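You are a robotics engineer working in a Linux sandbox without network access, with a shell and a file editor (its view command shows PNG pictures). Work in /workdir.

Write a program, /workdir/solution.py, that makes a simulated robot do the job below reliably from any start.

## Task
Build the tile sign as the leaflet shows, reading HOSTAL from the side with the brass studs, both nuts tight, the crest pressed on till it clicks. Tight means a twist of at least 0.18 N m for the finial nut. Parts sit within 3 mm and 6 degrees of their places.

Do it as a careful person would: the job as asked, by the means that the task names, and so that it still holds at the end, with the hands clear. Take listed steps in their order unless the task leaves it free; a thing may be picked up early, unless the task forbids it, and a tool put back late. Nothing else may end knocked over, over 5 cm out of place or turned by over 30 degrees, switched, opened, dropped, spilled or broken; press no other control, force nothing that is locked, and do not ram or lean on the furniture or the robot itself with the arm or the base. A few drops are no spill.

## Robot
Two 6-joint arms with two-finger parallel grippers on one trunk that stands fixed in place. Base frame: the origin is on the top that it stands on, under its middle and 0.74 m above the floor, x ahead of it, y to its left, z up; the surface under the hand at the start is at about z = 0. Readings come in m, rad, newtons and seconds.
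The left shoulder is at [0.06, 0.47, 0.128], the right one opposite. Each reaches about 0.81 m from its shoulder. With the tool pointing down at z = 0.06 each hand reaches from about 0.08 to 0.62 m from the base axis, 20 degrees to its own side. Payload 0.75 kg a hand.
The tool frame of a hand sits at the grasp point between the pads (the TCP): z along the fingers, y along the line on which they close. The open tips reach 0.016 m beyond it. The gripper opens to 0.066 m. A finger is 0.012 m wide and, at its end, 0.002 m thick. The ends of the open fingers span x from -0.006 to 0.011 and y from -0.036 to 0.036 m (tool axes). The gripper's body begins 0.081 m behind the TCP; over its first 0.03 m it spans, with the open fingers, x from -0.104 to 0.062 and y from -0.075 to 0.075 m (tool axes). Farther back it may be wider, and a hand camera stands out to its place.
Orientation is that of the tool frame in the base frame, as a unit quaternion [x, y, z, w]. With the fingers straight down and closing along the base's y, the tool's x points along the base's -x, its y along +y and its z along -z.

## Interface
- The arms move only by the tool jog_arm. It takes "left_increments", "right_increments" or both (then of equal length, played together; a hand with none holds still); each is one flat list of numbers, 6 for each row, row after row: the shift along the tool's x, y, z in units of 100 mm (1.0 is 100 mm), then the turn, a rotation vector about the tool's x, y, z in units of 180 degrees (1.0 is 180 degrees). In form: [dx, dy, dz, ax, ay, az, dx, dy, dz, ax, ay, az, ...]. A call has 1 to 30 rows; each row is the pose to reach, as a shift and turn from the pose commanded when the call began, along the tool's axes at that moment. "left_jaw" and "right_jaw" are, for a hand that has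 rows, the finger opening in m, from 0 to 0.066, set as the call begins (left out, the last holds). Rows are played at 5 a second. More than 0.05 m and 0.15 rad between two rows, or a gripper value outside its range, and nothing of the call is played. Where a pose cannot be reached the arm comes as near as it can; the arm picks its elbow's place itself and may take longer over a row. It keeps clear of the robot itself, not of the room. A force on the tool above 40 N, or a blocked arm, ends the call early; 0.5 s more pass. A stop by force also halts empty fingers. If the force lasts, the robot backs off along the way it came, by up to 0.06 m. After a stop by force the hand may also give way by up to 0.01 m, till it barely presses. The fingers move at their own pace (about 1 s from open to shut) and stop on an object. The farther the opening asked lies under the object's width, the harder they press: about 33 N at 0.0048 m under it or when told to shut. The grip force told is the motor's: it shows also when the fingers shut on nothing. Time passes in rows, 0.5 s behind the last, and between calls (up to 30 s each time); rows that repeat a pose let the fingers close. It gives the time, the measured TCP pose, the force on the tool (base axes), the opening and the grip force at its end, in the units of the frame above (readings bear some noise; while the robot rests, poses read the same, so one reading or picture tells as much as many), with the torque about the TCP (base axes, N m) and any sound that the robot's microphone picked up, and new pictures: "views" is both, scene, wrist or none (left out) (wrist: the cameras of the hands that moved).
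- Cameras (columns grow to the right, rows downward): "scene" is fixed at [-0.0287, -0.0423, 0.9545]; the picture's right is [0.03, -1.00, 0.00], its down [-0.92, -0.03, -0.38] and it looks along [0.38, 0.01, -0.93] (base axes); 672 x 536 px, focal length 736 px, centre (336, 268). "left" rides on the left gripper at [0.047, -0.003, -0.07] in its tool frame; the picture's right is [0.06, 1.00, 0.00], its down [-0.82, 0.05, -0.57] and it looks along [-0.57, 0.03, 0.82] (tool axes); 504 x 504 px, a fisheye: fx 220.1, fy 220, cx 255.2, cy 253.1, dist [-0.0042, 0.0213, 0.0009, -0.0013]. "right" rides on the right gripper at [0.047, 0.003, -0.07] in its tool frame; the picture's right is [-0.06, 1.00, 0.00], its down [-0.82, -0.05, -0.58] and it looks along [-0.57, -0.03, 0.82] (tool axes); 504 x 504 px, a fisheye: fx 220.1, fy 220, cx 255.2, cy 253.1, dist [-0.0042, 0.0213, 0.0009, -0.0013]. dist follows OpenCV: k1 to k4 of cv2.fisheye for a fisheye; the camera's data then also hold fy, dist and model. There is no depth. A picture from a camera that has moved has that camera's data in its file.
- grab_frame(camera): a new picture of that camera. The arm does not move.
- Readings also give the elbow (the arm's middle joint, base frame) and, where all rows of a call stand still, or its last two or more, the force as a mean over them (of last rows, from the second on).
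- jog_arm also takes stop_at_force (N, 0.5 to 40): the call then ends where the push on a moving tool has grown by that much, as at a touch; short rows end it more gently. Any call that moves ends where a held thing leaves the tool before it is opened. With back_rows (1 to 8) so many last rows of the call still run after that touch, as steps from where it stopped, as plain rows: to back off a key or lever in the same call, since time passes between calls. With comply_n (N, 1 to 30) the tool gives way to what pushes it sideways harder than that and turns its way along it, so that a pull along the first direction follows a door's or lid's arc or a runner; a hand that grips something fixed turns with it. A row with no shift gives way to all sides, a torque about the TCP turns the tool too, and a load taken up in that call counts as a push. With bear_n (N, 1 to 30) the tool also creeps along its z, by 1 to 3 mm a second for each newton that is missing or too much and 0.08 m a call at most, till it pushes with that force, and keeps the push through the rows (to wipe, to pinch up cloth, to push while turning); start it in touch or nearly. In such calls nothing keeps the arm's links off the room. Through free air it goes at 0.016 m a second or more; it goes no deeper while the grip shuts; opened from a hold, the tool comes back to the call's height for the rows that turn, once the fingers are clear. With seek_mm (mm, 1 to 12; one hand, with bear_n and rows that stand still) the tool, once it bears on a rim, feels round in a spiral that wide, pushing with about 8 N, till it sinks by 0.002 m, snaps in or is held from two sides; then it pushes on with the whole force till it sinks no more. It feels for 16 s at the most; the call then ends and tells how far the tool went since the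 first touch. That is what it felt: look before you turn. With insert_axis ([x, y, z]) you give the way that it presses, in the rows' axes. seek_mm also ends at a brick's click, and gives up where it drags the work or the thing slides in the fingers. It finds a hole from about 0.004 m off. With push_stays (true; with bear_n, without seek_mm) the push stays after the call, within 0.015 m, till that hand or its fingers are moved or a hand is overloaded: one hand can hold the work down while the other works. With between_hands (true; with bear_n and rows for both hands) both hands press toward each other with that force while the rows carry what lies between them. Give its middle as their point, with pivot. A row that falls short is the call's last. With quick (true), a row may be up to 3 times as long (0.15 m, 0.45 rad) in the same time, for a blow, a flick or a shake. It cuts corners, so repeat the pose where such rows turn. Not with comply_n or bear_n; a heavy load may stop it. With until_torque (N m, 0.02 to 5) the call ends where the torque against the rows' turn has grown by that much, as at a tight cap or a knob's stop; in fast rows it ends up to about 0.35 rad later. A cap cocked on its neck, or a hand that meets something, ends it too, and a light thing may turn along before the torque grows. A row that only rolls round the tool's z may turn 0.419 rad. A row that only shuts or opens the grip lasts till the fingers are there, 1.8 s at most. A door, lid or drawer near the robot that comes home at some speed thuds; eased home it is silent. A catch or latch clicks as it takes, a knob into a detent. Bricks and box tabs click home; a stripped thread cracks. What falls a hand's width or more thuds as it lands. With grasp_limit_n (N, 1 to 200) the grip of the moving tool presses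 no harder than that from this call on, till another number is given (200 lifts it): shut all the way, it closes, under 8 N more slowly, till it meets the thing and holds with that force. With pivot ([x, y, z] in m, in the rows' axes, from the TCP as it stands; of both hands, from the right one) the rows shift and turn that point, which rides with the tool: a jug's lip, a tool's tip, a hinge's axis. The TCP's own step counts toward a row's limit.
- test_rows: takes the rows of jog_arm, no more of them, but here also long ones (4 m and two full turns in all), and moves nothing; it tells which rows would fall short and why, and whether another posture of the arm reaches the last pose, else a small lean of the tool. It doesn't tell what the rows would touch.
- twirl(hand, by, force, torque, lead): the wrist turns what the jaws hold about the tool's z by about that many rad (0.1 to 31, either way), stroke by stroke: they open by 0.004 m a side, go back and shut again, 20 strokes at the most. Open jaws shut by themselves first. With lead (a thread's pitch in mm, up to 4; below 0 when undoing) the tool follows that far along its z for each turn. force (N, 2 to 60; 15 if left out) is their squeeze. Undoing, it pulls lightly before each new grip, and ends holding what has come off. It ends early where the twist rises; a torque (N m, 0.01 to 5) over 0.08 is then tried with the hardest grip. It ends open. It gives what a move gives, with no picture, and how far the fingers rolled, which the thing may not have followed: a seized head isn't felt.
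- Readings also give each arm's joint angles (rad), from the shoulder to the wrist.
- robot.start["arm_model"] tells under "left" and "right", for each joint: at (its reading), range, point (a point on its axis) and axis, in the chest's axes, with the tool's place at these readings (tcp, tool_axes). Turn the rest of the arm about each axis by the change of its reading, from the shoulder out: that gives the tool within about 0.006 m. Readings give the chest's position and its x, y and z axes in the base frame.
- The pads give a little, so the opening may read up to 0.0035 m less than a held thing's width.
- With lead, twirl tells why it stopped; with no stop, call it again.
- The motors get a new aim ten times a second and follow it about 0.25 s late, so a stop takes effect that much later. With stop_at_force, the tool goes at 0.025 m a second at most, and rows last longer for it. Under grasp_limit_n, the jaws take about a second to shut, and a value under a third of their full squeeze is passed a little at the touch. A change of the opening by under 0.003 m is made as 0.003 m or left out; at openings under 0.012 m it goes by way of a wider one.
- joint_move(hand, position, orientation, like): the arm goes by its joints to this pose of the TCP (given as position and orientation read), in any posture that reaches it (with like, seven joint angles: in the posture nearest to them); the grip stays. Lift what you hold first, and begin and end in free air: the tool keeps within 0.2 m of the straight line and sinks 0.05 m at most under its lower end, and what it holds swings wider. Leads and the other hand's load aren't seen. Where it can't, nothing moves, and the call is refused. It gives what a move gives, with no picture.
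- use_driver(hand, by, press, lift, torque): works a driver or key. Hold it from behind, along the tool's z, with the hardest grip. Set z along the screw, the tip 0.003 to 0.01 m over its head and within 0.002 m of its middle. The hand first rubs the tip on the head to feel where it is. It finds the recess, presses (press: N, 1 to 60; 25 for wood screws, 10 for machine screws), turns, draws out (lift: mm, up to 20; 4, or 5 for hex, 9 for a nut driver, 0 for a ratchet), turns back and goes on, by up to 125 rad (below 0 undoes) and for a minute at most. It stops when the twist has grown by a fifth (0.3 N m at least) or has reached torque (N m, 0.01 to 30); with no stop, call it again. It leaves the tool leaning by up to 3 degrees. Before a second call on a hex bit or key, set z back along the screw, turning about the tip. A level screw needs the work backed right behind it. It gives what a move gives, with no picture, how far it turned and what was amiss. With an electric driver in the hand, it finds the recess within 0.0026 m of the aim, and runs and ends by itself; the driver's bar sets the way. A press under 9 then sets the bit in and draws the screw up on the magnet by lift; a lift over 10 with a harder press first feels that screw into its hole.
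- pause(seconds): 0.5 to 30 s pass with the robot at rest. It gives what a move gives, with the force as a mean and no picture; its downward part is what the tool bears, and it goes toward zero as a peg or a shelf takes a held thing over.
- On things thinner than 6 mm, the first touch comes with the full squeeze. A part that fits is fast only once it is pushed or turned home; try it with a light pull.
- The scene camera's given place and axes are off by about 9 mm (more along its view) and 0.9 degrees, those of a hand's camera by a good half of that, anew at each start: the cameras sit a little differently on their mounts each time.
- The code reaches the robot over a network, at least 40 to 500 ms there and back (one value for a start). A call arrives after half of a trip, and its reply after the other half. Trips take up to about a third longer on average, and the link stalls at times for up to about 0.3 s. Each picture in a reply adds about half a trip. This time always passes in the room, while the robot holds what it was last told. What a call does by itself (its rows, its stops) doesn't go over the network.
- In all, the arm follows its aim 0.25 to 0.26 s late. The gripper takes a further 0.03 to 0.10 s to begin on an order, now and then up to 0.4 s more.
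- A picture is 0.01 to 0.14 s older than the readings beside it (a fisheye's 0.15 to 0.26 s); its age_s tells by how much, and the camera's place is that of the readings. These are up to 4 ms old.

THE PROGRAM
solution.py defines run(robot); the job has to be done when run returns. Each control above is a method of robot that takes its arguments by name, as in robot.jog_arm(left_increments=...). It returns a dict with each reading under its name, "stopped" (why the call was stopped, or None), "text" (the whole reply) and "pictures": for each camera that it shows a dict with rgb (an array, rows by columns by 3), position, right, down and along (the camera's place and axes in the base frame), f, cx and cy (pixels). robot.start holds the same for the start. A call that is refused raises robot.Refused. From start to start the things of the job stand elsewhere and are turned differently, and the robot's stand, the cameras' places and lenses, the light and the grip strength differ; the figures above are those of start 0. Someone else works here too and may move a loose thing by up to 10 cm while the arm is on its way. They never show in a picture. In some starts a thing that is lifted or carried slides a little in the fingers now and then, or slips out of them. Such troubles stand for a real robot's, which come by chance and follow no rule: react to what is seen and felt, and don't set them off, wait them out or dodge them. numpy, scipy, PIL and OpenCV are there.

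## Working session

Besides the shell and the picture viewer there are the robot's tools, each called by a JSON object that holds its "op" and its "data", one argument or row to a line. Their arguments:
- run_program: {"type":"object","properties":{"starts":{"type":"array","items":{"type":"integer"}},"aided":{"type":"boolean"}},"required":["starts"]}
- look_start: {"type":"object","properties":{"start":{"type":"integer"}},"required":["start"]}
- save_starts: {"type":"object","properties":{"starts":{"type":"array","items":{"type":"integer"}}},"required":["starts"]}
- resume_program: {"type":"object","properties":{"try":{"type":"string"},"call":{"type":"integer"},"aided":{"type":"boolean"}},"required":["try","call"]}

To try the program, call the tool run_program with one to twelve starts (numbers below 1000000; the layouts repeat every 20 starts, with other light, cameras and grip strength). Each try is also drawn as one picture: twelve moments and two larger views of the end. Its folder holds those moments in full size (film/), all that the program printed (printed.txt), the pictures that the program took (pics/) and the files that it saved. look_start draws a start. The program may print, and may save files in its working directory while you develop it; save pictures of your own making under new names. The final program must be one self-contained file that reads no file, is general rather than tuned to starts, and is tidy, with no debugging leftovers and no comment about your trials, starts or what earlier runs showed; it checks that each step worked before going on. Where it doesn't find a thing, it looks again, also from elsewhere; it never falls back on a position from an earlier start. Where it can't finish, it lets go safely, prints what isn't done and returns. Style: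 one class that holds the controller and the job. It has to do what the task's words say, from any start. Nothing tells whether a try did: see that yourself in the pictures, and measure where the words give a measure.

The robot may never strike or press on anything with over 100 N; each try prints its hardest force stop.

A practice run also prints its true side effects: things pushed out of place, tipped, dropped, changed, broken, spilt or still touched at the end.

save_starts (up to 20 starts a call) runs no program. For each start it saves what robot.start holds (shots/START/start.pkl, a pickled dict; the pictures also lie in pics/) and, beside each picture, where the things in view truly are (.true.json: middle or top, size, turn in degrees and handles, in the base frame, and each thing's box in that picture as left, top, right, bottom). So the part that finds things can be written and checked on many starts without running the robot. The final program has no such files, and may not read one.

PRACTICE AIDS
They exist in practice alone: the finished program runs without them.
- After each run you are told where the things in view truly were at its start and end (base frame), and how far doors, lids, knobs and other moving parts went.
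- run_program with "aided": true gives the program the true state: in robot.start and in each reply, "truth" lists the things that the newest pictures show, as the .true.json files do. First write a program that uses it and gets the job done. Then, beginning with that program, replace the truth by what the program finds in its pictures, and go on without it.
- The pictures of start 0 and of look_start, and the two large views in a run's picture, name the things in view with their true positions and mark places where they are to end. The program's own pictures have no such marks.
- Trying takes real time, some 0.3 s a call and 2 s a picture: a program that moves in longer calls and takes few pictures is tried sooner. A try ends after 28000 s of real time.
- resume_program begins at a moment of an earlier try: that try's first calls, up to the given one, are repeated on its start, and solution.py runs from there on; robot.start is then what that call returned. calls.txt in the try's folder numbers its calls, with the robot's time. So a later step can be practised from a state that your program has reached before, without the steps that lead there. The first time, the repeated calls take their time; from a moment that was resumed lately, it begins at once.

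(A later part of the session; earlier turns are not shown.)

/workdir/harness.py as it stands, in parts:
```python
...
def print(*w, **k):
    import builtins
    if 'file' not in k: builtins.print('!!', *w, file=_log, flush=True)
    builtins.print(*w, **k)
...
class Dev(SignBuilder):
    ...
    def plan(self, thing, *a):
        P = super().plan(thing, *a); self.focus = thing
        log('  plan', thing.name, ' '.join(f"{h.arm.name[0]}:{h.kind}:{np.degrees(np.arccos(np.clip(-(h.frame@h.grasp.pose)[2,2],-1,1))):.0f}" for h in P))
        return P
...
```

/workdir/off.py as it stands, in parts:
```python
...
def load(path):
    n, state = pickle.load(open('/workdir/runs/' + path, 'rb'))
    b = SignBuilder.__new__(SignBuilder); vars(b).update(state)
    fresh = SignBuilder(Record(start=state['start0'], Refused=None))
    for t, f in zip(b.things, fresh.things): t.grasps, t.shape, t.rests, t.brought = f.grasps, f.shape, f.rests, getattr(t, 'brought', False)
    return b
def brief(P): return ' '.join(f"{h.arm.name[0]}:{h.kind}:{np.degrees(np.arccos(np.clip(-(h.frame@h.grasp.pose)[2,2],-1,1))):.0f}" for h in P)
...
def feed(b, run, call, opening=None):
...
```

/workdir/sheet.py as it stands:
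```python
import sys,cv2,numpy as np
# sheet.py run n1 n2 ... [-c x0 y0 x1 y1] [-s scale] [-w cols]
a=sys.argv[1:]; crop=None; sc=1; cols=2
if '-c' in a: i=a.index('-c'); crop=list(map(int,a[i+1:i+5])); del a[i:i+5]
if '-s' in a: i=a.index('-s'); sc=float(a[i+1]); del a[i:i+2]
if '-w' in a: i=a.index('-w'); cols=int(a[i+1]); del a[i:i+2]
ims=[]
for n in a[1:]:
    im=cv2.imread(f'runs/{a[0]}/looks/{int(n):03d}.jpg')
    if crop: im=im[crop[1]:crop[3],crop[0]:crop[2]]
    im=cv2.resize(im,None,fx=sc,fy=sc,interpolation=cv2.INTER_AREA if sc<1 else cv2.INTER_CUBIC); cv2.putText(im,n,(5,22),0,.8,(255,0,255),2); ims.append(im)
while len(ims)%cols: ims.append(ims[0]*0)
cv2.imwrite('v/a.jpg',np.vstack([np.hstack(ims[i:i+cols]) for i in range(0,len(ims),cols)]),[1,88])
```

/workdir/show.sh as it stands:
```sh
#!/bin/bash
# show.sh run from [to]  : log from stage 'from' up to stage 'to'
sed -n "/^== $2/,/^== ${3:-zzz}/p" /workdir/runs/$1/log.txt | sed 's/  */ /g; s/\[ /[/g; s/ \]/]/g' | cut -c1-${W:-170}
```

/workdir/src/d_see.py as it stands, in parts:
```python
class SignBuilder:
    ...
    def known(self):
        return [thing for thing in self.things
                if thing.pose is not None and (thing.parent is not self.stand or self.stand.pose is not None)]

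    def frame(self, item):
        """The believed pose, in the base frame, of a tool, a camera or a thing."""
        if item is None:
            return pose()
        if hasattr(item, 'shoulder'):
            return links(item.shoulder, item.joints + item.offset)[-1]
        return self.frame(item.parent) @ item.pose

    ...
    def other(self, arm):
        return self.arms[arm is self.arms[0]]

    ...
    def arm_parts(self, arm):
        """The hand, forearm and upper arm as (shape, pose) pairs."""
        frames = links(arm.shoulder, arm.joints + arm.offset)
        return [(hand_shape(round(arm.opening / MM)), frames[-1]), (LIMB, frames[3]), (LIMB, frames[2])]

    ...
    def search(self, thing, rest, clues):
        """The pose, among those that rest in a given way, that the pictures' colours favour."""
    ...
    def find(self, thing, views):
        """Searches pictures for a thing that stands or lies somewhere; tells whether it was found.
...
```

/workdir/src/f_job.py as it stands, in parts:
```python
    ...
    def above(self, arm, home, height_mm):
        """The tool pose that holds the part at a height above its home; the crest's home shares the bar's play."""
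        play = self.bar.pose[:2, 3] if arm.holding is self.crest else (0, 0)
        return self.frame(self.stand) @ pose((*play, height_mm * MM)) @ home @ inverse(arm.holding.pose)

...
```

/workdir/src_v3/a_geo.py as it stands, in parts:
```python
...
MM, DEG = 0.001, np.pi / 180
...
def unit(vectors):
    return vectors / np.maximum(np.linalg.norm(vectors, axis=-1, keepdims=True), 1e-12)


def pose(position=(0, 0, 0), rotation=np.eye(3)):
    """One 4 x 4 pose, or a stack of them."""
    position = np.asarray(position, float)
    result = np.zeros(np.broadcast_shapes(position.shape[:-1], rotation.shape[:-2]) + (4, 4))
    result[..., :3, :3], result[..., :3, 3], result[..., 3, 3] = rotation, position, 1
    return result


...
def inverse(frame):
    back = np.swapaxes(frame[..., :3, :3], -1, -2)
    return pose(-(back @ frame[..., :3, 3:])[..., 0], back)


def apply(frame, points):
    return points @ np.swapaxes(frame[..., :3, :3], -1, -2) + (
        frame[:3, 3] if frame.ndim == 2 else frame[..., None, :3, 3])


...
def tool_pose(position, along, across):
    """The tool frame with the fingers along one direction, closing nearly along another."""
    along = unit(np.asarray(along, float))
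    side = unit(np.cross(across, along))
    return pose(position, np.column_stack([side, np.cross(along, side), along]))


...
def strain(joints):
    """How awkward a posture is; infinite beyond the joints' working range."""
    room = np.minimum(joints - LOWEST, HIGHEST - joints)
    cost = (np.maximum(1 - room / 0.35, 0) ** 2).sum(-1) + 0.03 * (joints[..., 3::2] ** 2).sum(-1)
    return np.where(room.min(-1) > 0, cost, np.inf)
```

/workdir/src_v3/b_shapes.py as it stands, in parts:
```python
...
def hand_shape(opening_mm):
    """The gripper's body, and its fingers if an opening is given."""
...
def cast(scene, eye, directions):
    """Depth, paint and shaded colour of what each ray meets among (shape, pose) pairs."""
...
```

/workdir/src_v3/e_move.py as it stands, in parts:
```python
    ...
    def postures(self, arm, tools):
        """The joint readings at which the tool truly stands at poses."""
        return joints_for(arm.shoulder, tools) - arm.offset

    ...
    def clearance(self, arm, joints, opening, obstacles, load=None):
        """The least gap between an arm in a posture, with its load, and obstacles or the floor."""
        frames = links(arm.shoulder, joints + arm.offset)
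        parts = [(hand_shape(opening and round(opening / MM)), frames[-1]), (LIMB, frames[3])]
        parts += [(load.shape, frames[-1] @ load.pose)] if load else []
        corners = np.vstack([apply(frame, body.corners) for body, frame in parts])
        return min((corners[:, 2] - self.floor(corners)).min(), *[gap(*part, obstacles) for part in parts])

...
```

```bash
cd /workdir; W=170 ./show.sh 029_start56 'L ' 'bar ' | grep -v 'refit' | cut -c1-160 | sed -n '1,/#344/p' | tail -32; python sheet.py 029_start50 86 87 89 90 93 94 240 244 -w 4 -s 0.62
```

```text
 #313 look77 l stand:87/95 L:58/26 L@[-0.2 -136.1 75.4][-0.5 1.6 -0.2]
 #314 look78 r stand:84/195 L@[-0.2 -136.1 75.4][-0.5 1.6 -0.2]
 #315 reach l by[1.4 4.7 10.7] err[0.2 -0.9 -6.5][-0.3 0.8 0.] F[-3.1 -0.9 -3.1]
 #316 reach l by[-0.2 0.9 6.5] err[0.1 0.3 -4.5][0.4 0.6 -0.] F[-0.8 -4.5 -2.8]
 #317 reach l by[-0.1 -0.3 4.5] err[-0.1 0.3 -3.6][0.4 0.6 -0.] F[-0.6 -2.3 -3.8]
 #318 reach l by[0.1 -0.3 -0.4] err[-0.3 0.4 0.4][0.5 -0.2 0.1] F[2.2 -9.9 1.5]
 #319 creep l to[0.5 0.6 0.7 0.6 0.7 0.3] [0.5 -0.4 0.2] F[3.2 -8.7 2.]
 #320 look79 l stand:88/112 L:96/25 L@[-0.1 -139.9 84.9][-1.6 0.3 0.1]
 #321 look80 r stand:86/199 L@[-0.1 -139.9 84.9][-1.6 0.3 0.1]
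 #322 creep l to[0.2 -0.2 8.5 0.3 -0.2 7.7] [0.9 -0.8 0.1] F[1.6 -9.1 7.1]
 #323 creep l to[0.6 -0.5 10.3 0.7 -0.5 10.1] [0.2 -1.6 0.1] F[0.7 -8.4 14.2]
 #324 creep l to[0.8 -7.5 8.4 0.1 -7.5 9.7] [-1.4 -3. -0.7] F[2. -13.3 20.7]
 #325 creep l to[1.1 -14.5 6.3 -0.4 -14.4 9.4] [-3.6 -4.5 -1.6] F[2.8 -18.5 20.1]
 #326 look81 l stand:70/142 L:45/22 L@[0.2 -125.6 71.8][1.8 4.7 -1.2]
 #327 look82 r stand:83/198 L@[0.2 -125.6 71.8][1.8 4.7 -1.2]
 #328 reach l by[5.8 11.8 14.] err[-4.7 -13. -16.8][-1. 0.5 -1.9] F[-0.4 -9.3 -0.6]
 #329 reach l by[4.7 13. 16.8] err[-1.2 2. 0.4][0. 1. 0.4] F[0.9 -11.5 1.7]
 #330 reach l by[1.2 -2. -4.4] err[0.5 3.9 1.7][0.5 0.2 0.7] F[1.8 -12. 4.6]
 #331 creep l to[0.6 4.7 4.9 1.3 4.7 4.2] [0.8 -0.3 0.8] F[-3.6 -5.7 9.9]
 #332 look83 l stand:85/103 L:74/23 L@[-1.4 -143.5 85.3][-2. 0.1 0.6]
 #333 look84 r stand:89/193 L@[-1.5 -143.4 85.4][-2. 0.1 0.6]
 #334 creep l to[1.7 3.8 8.6 2.3 3.8 7.] [1.8 -0.6 0.6] F[-1.8 -7.9 20.9]
 #335 creep l to[2.3 -4.6 3.2 2.4 -4.6 2.9] [0.3 -1.5 0.1] F[1.2 -12.4 21.1]
 #336 reach l by[-0.7 5. 4.] err[-0.2 -4.4 -3.9][-0.8 -0.5 -0.6] F[4.4 -15.5 10.6]
 #337 creep l to[-0.8 -4.7 -0.9 -1.6 -4.8 -0.] [-1. -0.1 -0.9] F[4.5 -17.6 9.7]
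 #338 creep l to[-1.3 -3.2 2.1 -2.1 -3.3 3.] [-1. -0.1 -0.9] F[5.1 -20. 11.7]
 #339 creep l to[-1.2 -3. 4.2 -2.1 -3. 5.3] [-1.3 -0.4 -1.] F[3.9 -19.5 14.1]
 #340 reach l by[2.3 1.6 2.] err[-1.6 -2.4 -3.2][-0.1 0.1 -0.1] F[0.4 -18.4 15.9]
 #341 creep l to[-2.4 -0.5 1.3 -2.5 -0.5 1.1] [0.2 0.2 -0.1] F[2.6 -18.5 13.9]
 #342 creep l to[-2. -0.3 3.1 -2.2 -0.3 3.] [0.1 0.2 -0.2] F[0.3 -18.4 21.6]
 #343 creep l to[-1.3 -0. 4.7 -1.5 -0.1 4.5] [0.3 0. -0.2] F[0.8 -19.6 26.2]
 #344 reach l by[1.4 0.3 2.4] err[-1.2 -0.3 -2.4][0.2 -0.1 -0.1] F[-2.3 -14.9 21.7]
```

View /workdir/v/a.jpg

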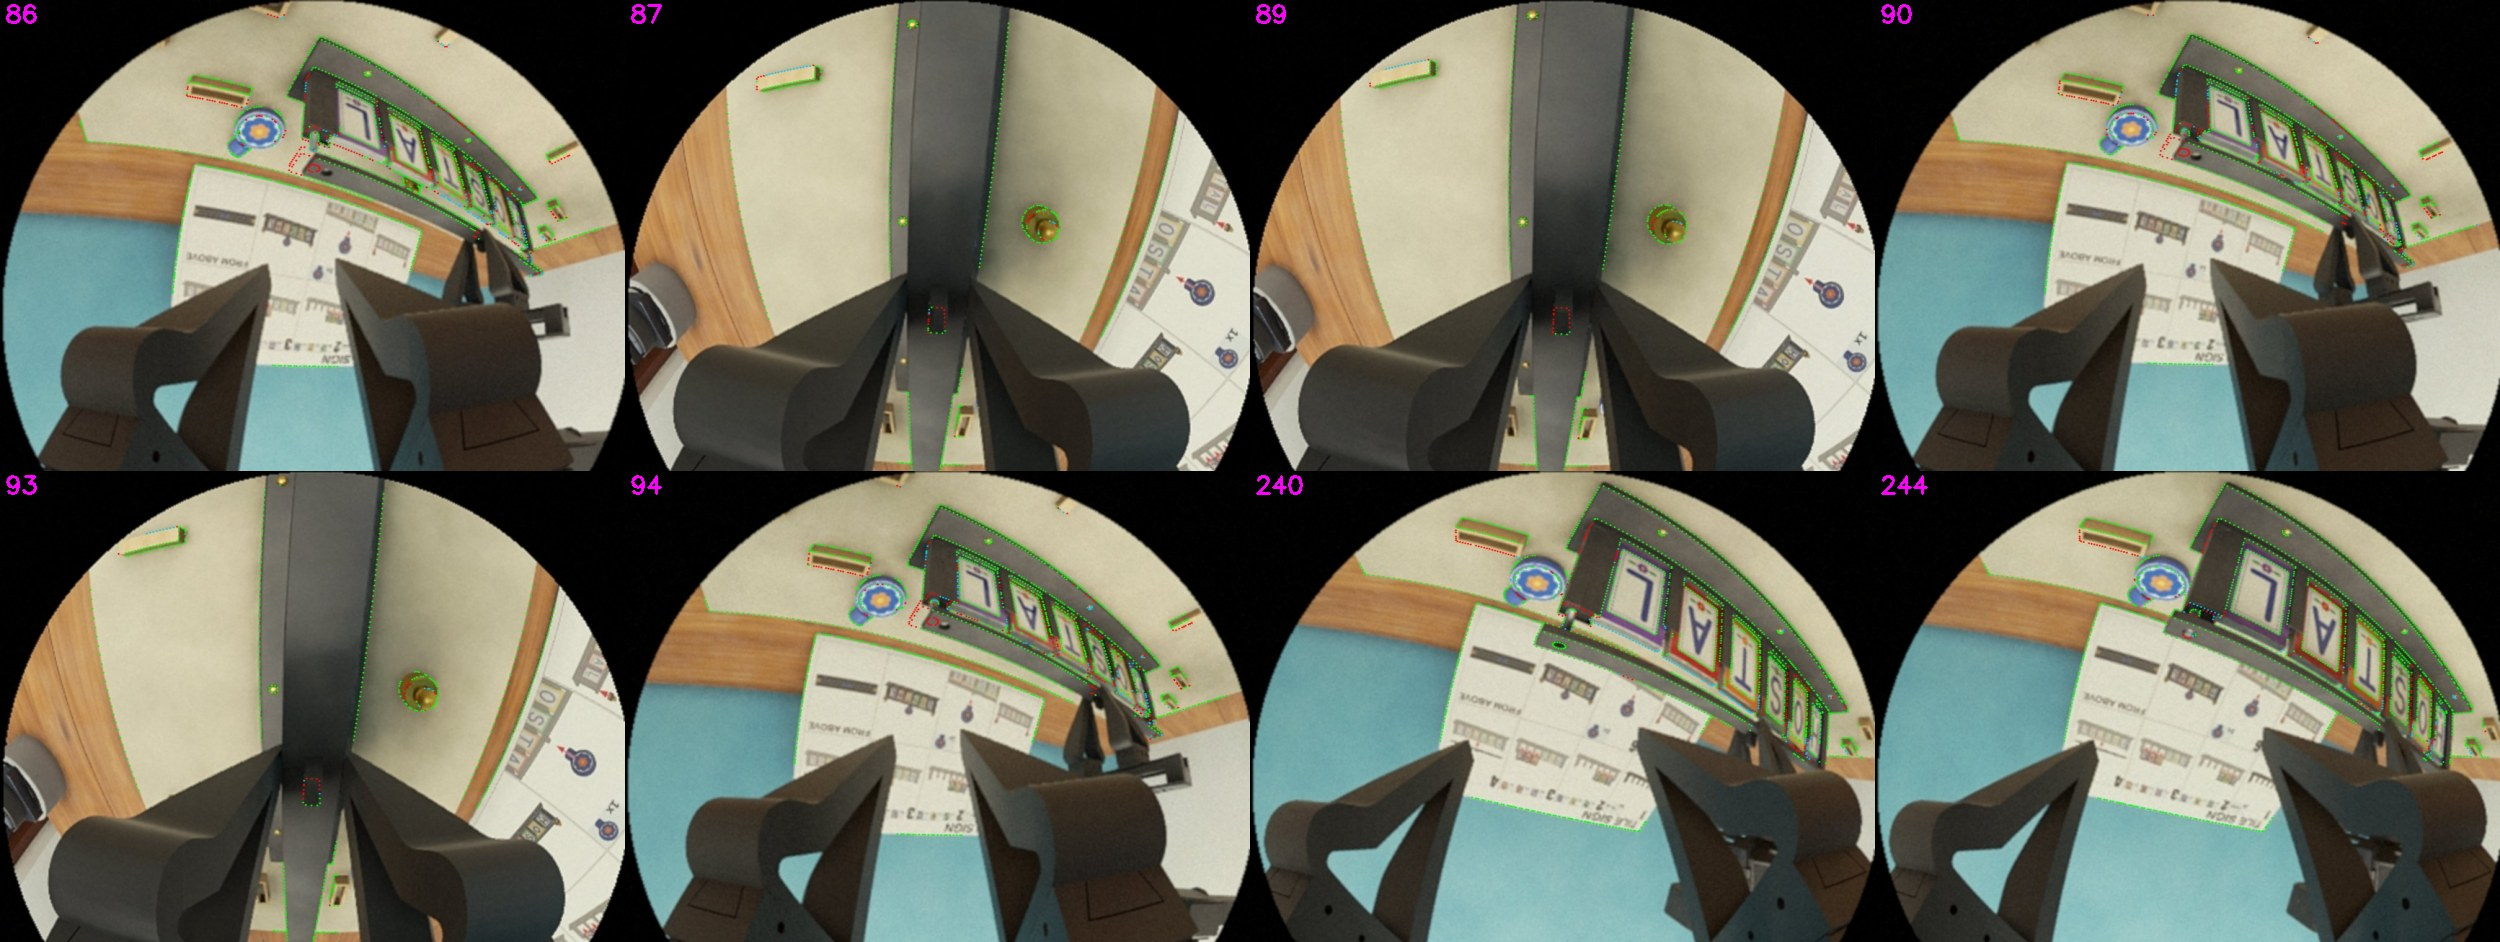

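```bash
cd /workdir; W=170 ./show.sh 029_start56 'L ' 'bar ' | cut -c1-160 | sed -n '1,/#314/p' | grep 'look\|plan\|refit\|travel\|creep' | tail -24; python sheet.py 029_start56 71 72 73 74 79 80 87 93 -w 4 -s 0.62; cat > forces.py <<'E'
import re,sys,numpy as np
F={'reach':[], 'creep':[]}
for f in sys.argv[1:]:
    for l in open(f):
        m=re.search(r'(reach|creep) \w .*F\[([^\]]*)\]',l)
        if m: F[m[1]].append([float(x) for x in m[2].split()])
for k,v in F.items():
    v=np.array(v); n=np.linalg.norm(v,axis=1); print(k,len(v),np.percentile(n,[50,75,90,95,98,99,100]).round(1), 'horiz',np.percentile(np.hypot(v[:,0],v[:,1]),[50,90,98,99,99.5,100]).round(1))
E
python forces.py runs/028*/log.txt runs/029_start{41,49,52,54,57}/log.txt
```

```text
 #290 creep l to[1. 0.3 7.3 1.2 0.3 8.] [-0.8 -1.3 0.3] F[2.9 -1.6 5.]
 #291 look75 l stand:85/117 L:97/29 L@[-1.2 -139.8 87.][1.4 1.3 0.2]
 #292 look76 r stand:84/196 L@[-1.2 -139.8 87.][1.4 1.3 0.2]
 #293 creep l to[0.1 -3.3 7. -0.2 -3.2 8.5] [-1.7 -2.2 -0.3] F[3.9 -5.9 14.]
 #294 creep l to[-1.6 -7. 4. -2.6 -7. 5.9] [-2.1 -2.7 -1.2] F[4.6 -10.8 17.5]
 #296 creep l to[-4.6 -6. -4.6 -6.2 -6. -4.3] [-0.4 1. -1.8] F[6.4 -17.8 8.]
 #297 creep l to[-4.7 -4.4 -1.3 -6. -4.4 -1.2] [-0.2 1.2 -1.4] F[2.8 -13.8 4.2]
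 #298 creep l to[-4.2 -3.8 1.1 -5.5 -3.8 1.4] [-0.3 1.3 -1.5] F[3.7 -17.8 8.]
 #300 creep l to[-1.1 3.9 2.1 -0.3 3.9 1.5] [0.7 0.7 0.9] F[-4.1 -8.6 11.6]
 #301 creep l to[0. 3.8 4.1 1. 3.8 3.1] [1.1 0.5 1.1] F[-5.7 -5.3 14.3]
 #302 creep l to[0.8 3.2 5.6 1.6 3.2 4.8] [0.9 0.3 0.9] F[-2.6 -8.9 20.2]
 #304 creep l to[1.6 0.4 -1.1 2. 0.4 -1.] [-0.1 -0.1 0.4] F[-3.9 -4.9 16.8]
 #305 creep l to[1.7 0. 0.5 2. 0. 0.7] [-0.2 -0.1 0.3] F[1.3 -10.6 12.8]
 #306 creep l to[1.8 -0.1 2.5 1.9 -0.1 3.1] [-0.6 -0.3 0.1] F[1.7 -11.3 16.]
 #308 creep l to[1.1 0.2 -1.5 1.1 0.2 -1.7] [0.2 0.1 -0.] F[2.9 -9.4 8.1]
 #309 creep l to[0.8 0.3 0.6 0.7 0.3 0.5] [0.2 0.2 -0.1] F[4.5 -13.2 9.5]
 #310 creep l to[0.9 0.1 2.1 1. 0.1 2.2] [-0.1 -0.2 0.1] F[2.7 -10. 11.8]
 #311 creep l to[0.9 0.1 7.2 1. 0.1 7.7] [-0.5 -0.6 0.2] F[3.2 -10.6 17.8]
 #312 creep l to[0.6 -2.6 10.9 0.3 -2.6 12.] [-1.2 -1.5 -0.3] F[2.6 -12.7 19.4]
 refit 1.00/22
 refit 1.00/22
 refit 1.00/22
 #313 look77 l stand:87/95 L:58/26 L@[-0.2 -136.1 75.4][-0.5 1.6 -0.2]
 #314 look78 r stand:84/195 L@[-0.2 -136.1 75.4][-0.5 1.6 -0.2]
reach 1869 [ 2.2  3.9  5.8  6.6  7.5  8.5 16.8] horiz [ 1.2  5.2  6.9  7.3  7.7 11.7]
creep 1113 [ 2.3  4.8  6.2  6.9  7.5  7.9 12.4] horiz [1.6 5.9 7.2 7.5 7.7 8.5]
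```

View /workdir/v/a.jpg

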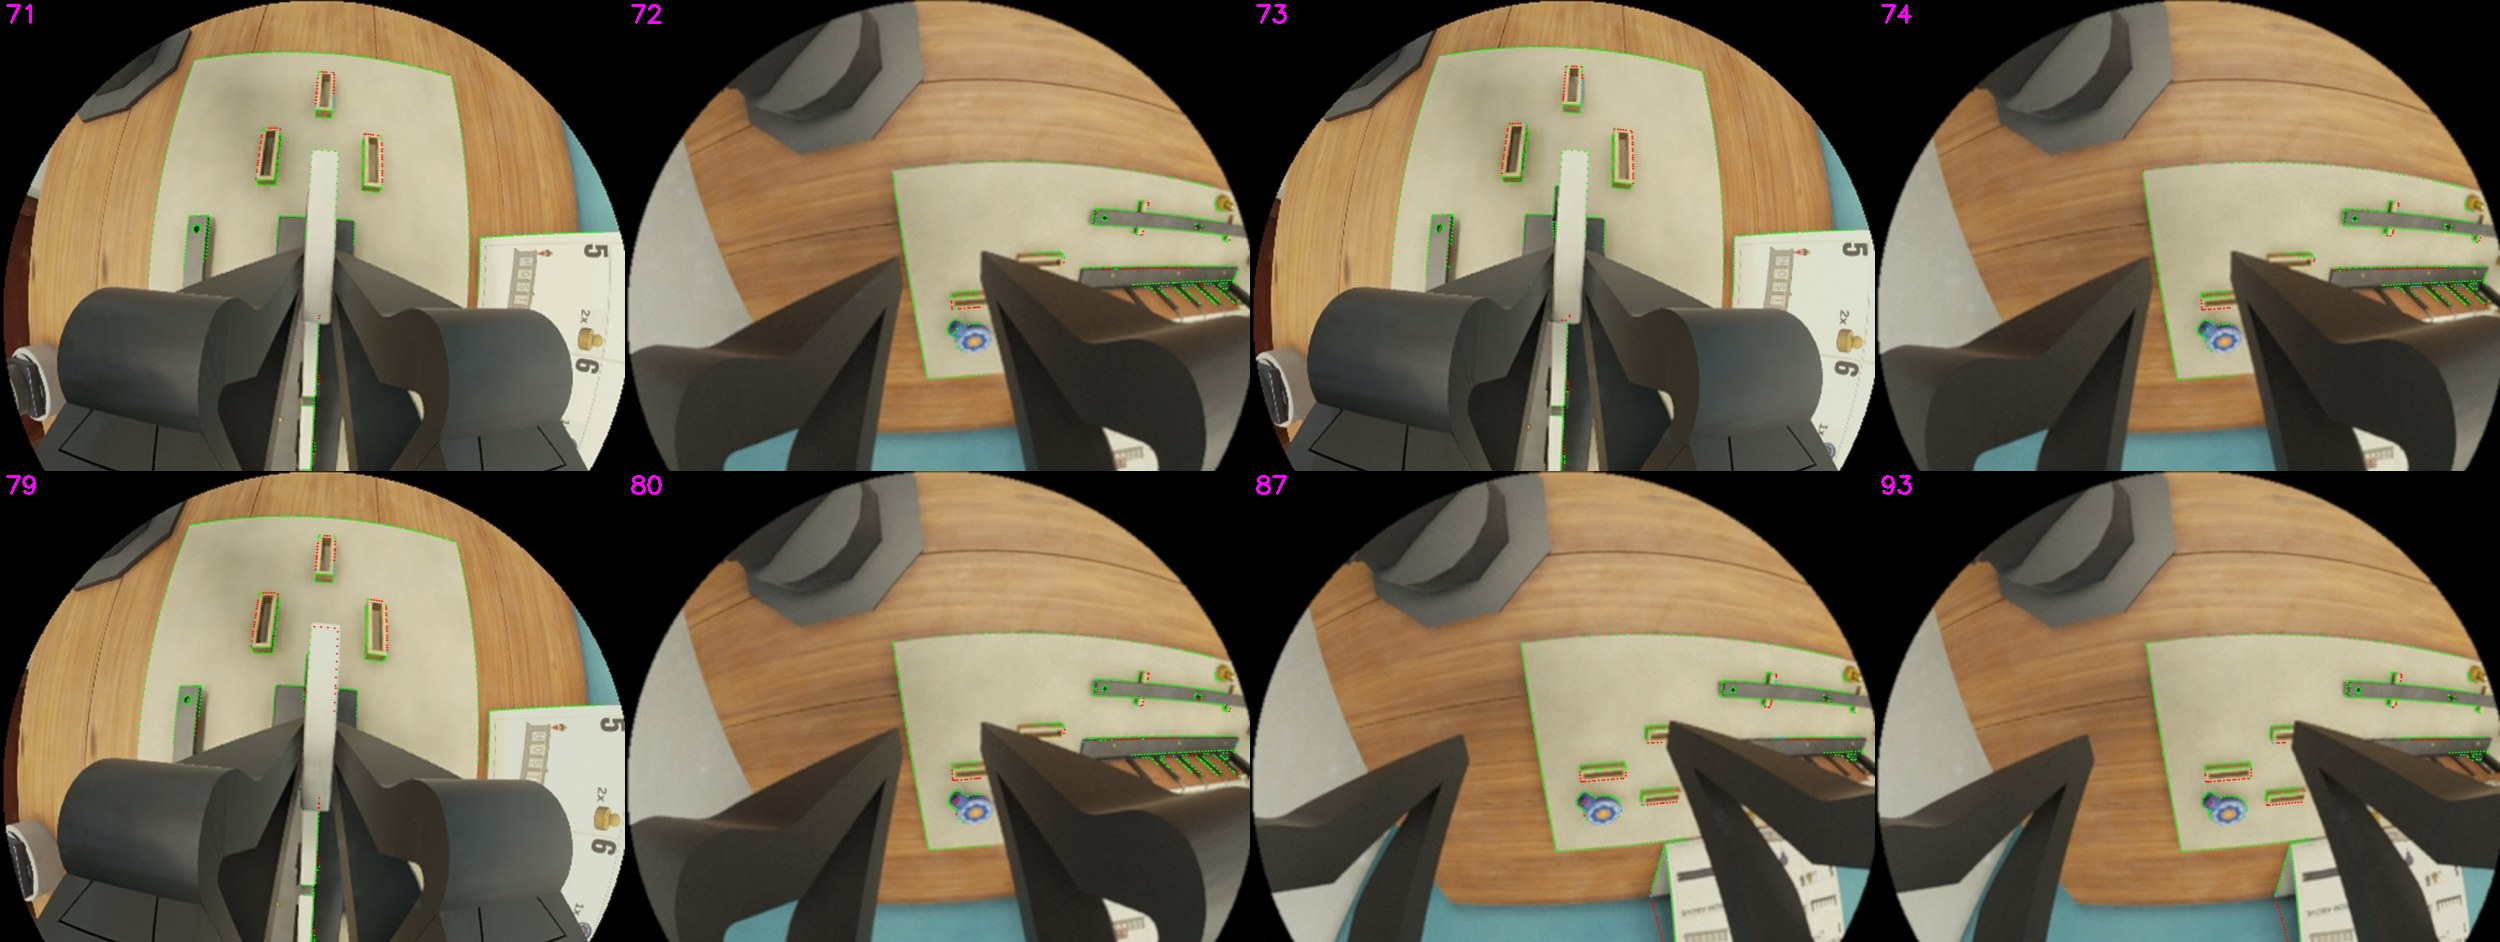

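```bash
cd /workdir; cat > t29.py <<'E'
from off import *
import resource
rss=lambda: resource.getrusage(resource.RUSAGE_SELF).ru_maxrss//1024
print('base',rss())
b=load('029_start56/ck_L.pkl'); t=b.tiles[5]; print('loaded',rss())
P=b.plan(t); print(brief(P),'plan',rss())
h=P[-1]; arm=h.arm; arm.holding=t; arm.grasp=h.grasp; arm.opening=.007
home=t.homes[0]
arm.joints=b.postures(arm,b.frame(b.stand)@pose(.091*Z)@home@h.grasp.pose); t.parent=arm; t.pose=inverse(h.grasp.pose)
print(np.round(arm.joints/DEG))
helper=b.other(arm); helper.opening=.025
point=apply(b.frame(b.stand)@home,np.array([0,0,.07]))
keep=np.vstack([apply(b.above(arm,home,k), hand_shape(66).points) for k in (0,47)])
self=b; arm=helper
for far in (.3,.45):
    count = 600
    toward = unit(self.random.normal(size=(count, 3)) * (1, 1, 0.4) - 0.9 * Z)
    ranges = self.random.uniform(.15, far, count)
    eyes = point - ranges[:, None] * toward
    tools = np.array([tool_pose(eye, line, self.random.normal(size=3)) for eye, line in zip(eyes, toward)])
    tools = tools @ pose(-arm.camera.pose[:3, 3])
    joints = self.postures(arm, tools); c=strain(joints)
    obstacles = np.vstack([self.obstacles(arm), keep])
    scene = [(thing.shape, self.frame(thing)) for thing in self.known()] + self.arm_parts(self.other(arm))
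    ok=np.flatnonzero(np.isfinite(c)); print(far,'reachable',len(ok))
    vis=np.array([(cast(scene, eyes[k], unit(point + 0.012 * np.r_[np.eye(3), -np.eye(3)] - eyes[k]))[0] > ranges[k] - 0.045).all() for k in ok])
    cl=np.array([self.clearance(arm, joints[k], arm.opening, obstacles) for k in ok])
    print('visible',vis.sum(),'clear',(cl>.04).sum(),'both',(vis&(cl>.04)).sum(), np.round(ranges[ok][vis&(cl>.04)],2), np.round(toward[ok][vis&(cl>.04)][:,0],1))
b=load('029_start56/ck_H.pkl')
for k in range(5,15): feed(b,'029_start56',k,.066)
print('views',rss())
for t in b.things[1:]:
    t0=time.time(); b.find(t,b.views[-10:]); print(t.name,rss(),round(time.time()-t0,1),end='; ')
E
python t29.py
```

```text
base 79
loaded 108
r:start:60 r:air:40 l:air:51 l:goal:30 plan 194
[-54.  38.  45.  17. 120.  41.]
0.3 reachable 128
visible 114 clear 3 both 3 [0.26 0.3  0.3 ] [0.3 0.5 0.6]
0.45 reachable 120
visible 106 clear 22 both 19 [0.36 0.45 0.41 0.44 0.41 0.45 0.42 0.38 0.43 0.4  0.4  0.44 0.4  0.4  0.43 0.38 0.37 0.4  0.43] [ 0.4  0.4  0.1  0.5  0.5  0.4  0.3  0.5 -0.2  0.  -0.2 -0.3 -0.3  0.2 -0.   0.3  0.3  0.1 -0.2]
views 202
leaflet 570 2.3; stand 573 1.5; bar 573 1.1; H 573 0.6; O 573 0.6; S 573 0.6; T 573 0.6; A 573 0.6; L 573 0.6; crest 573 1.7; first nut 573 2.0; second nut 573 2.1; 
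```

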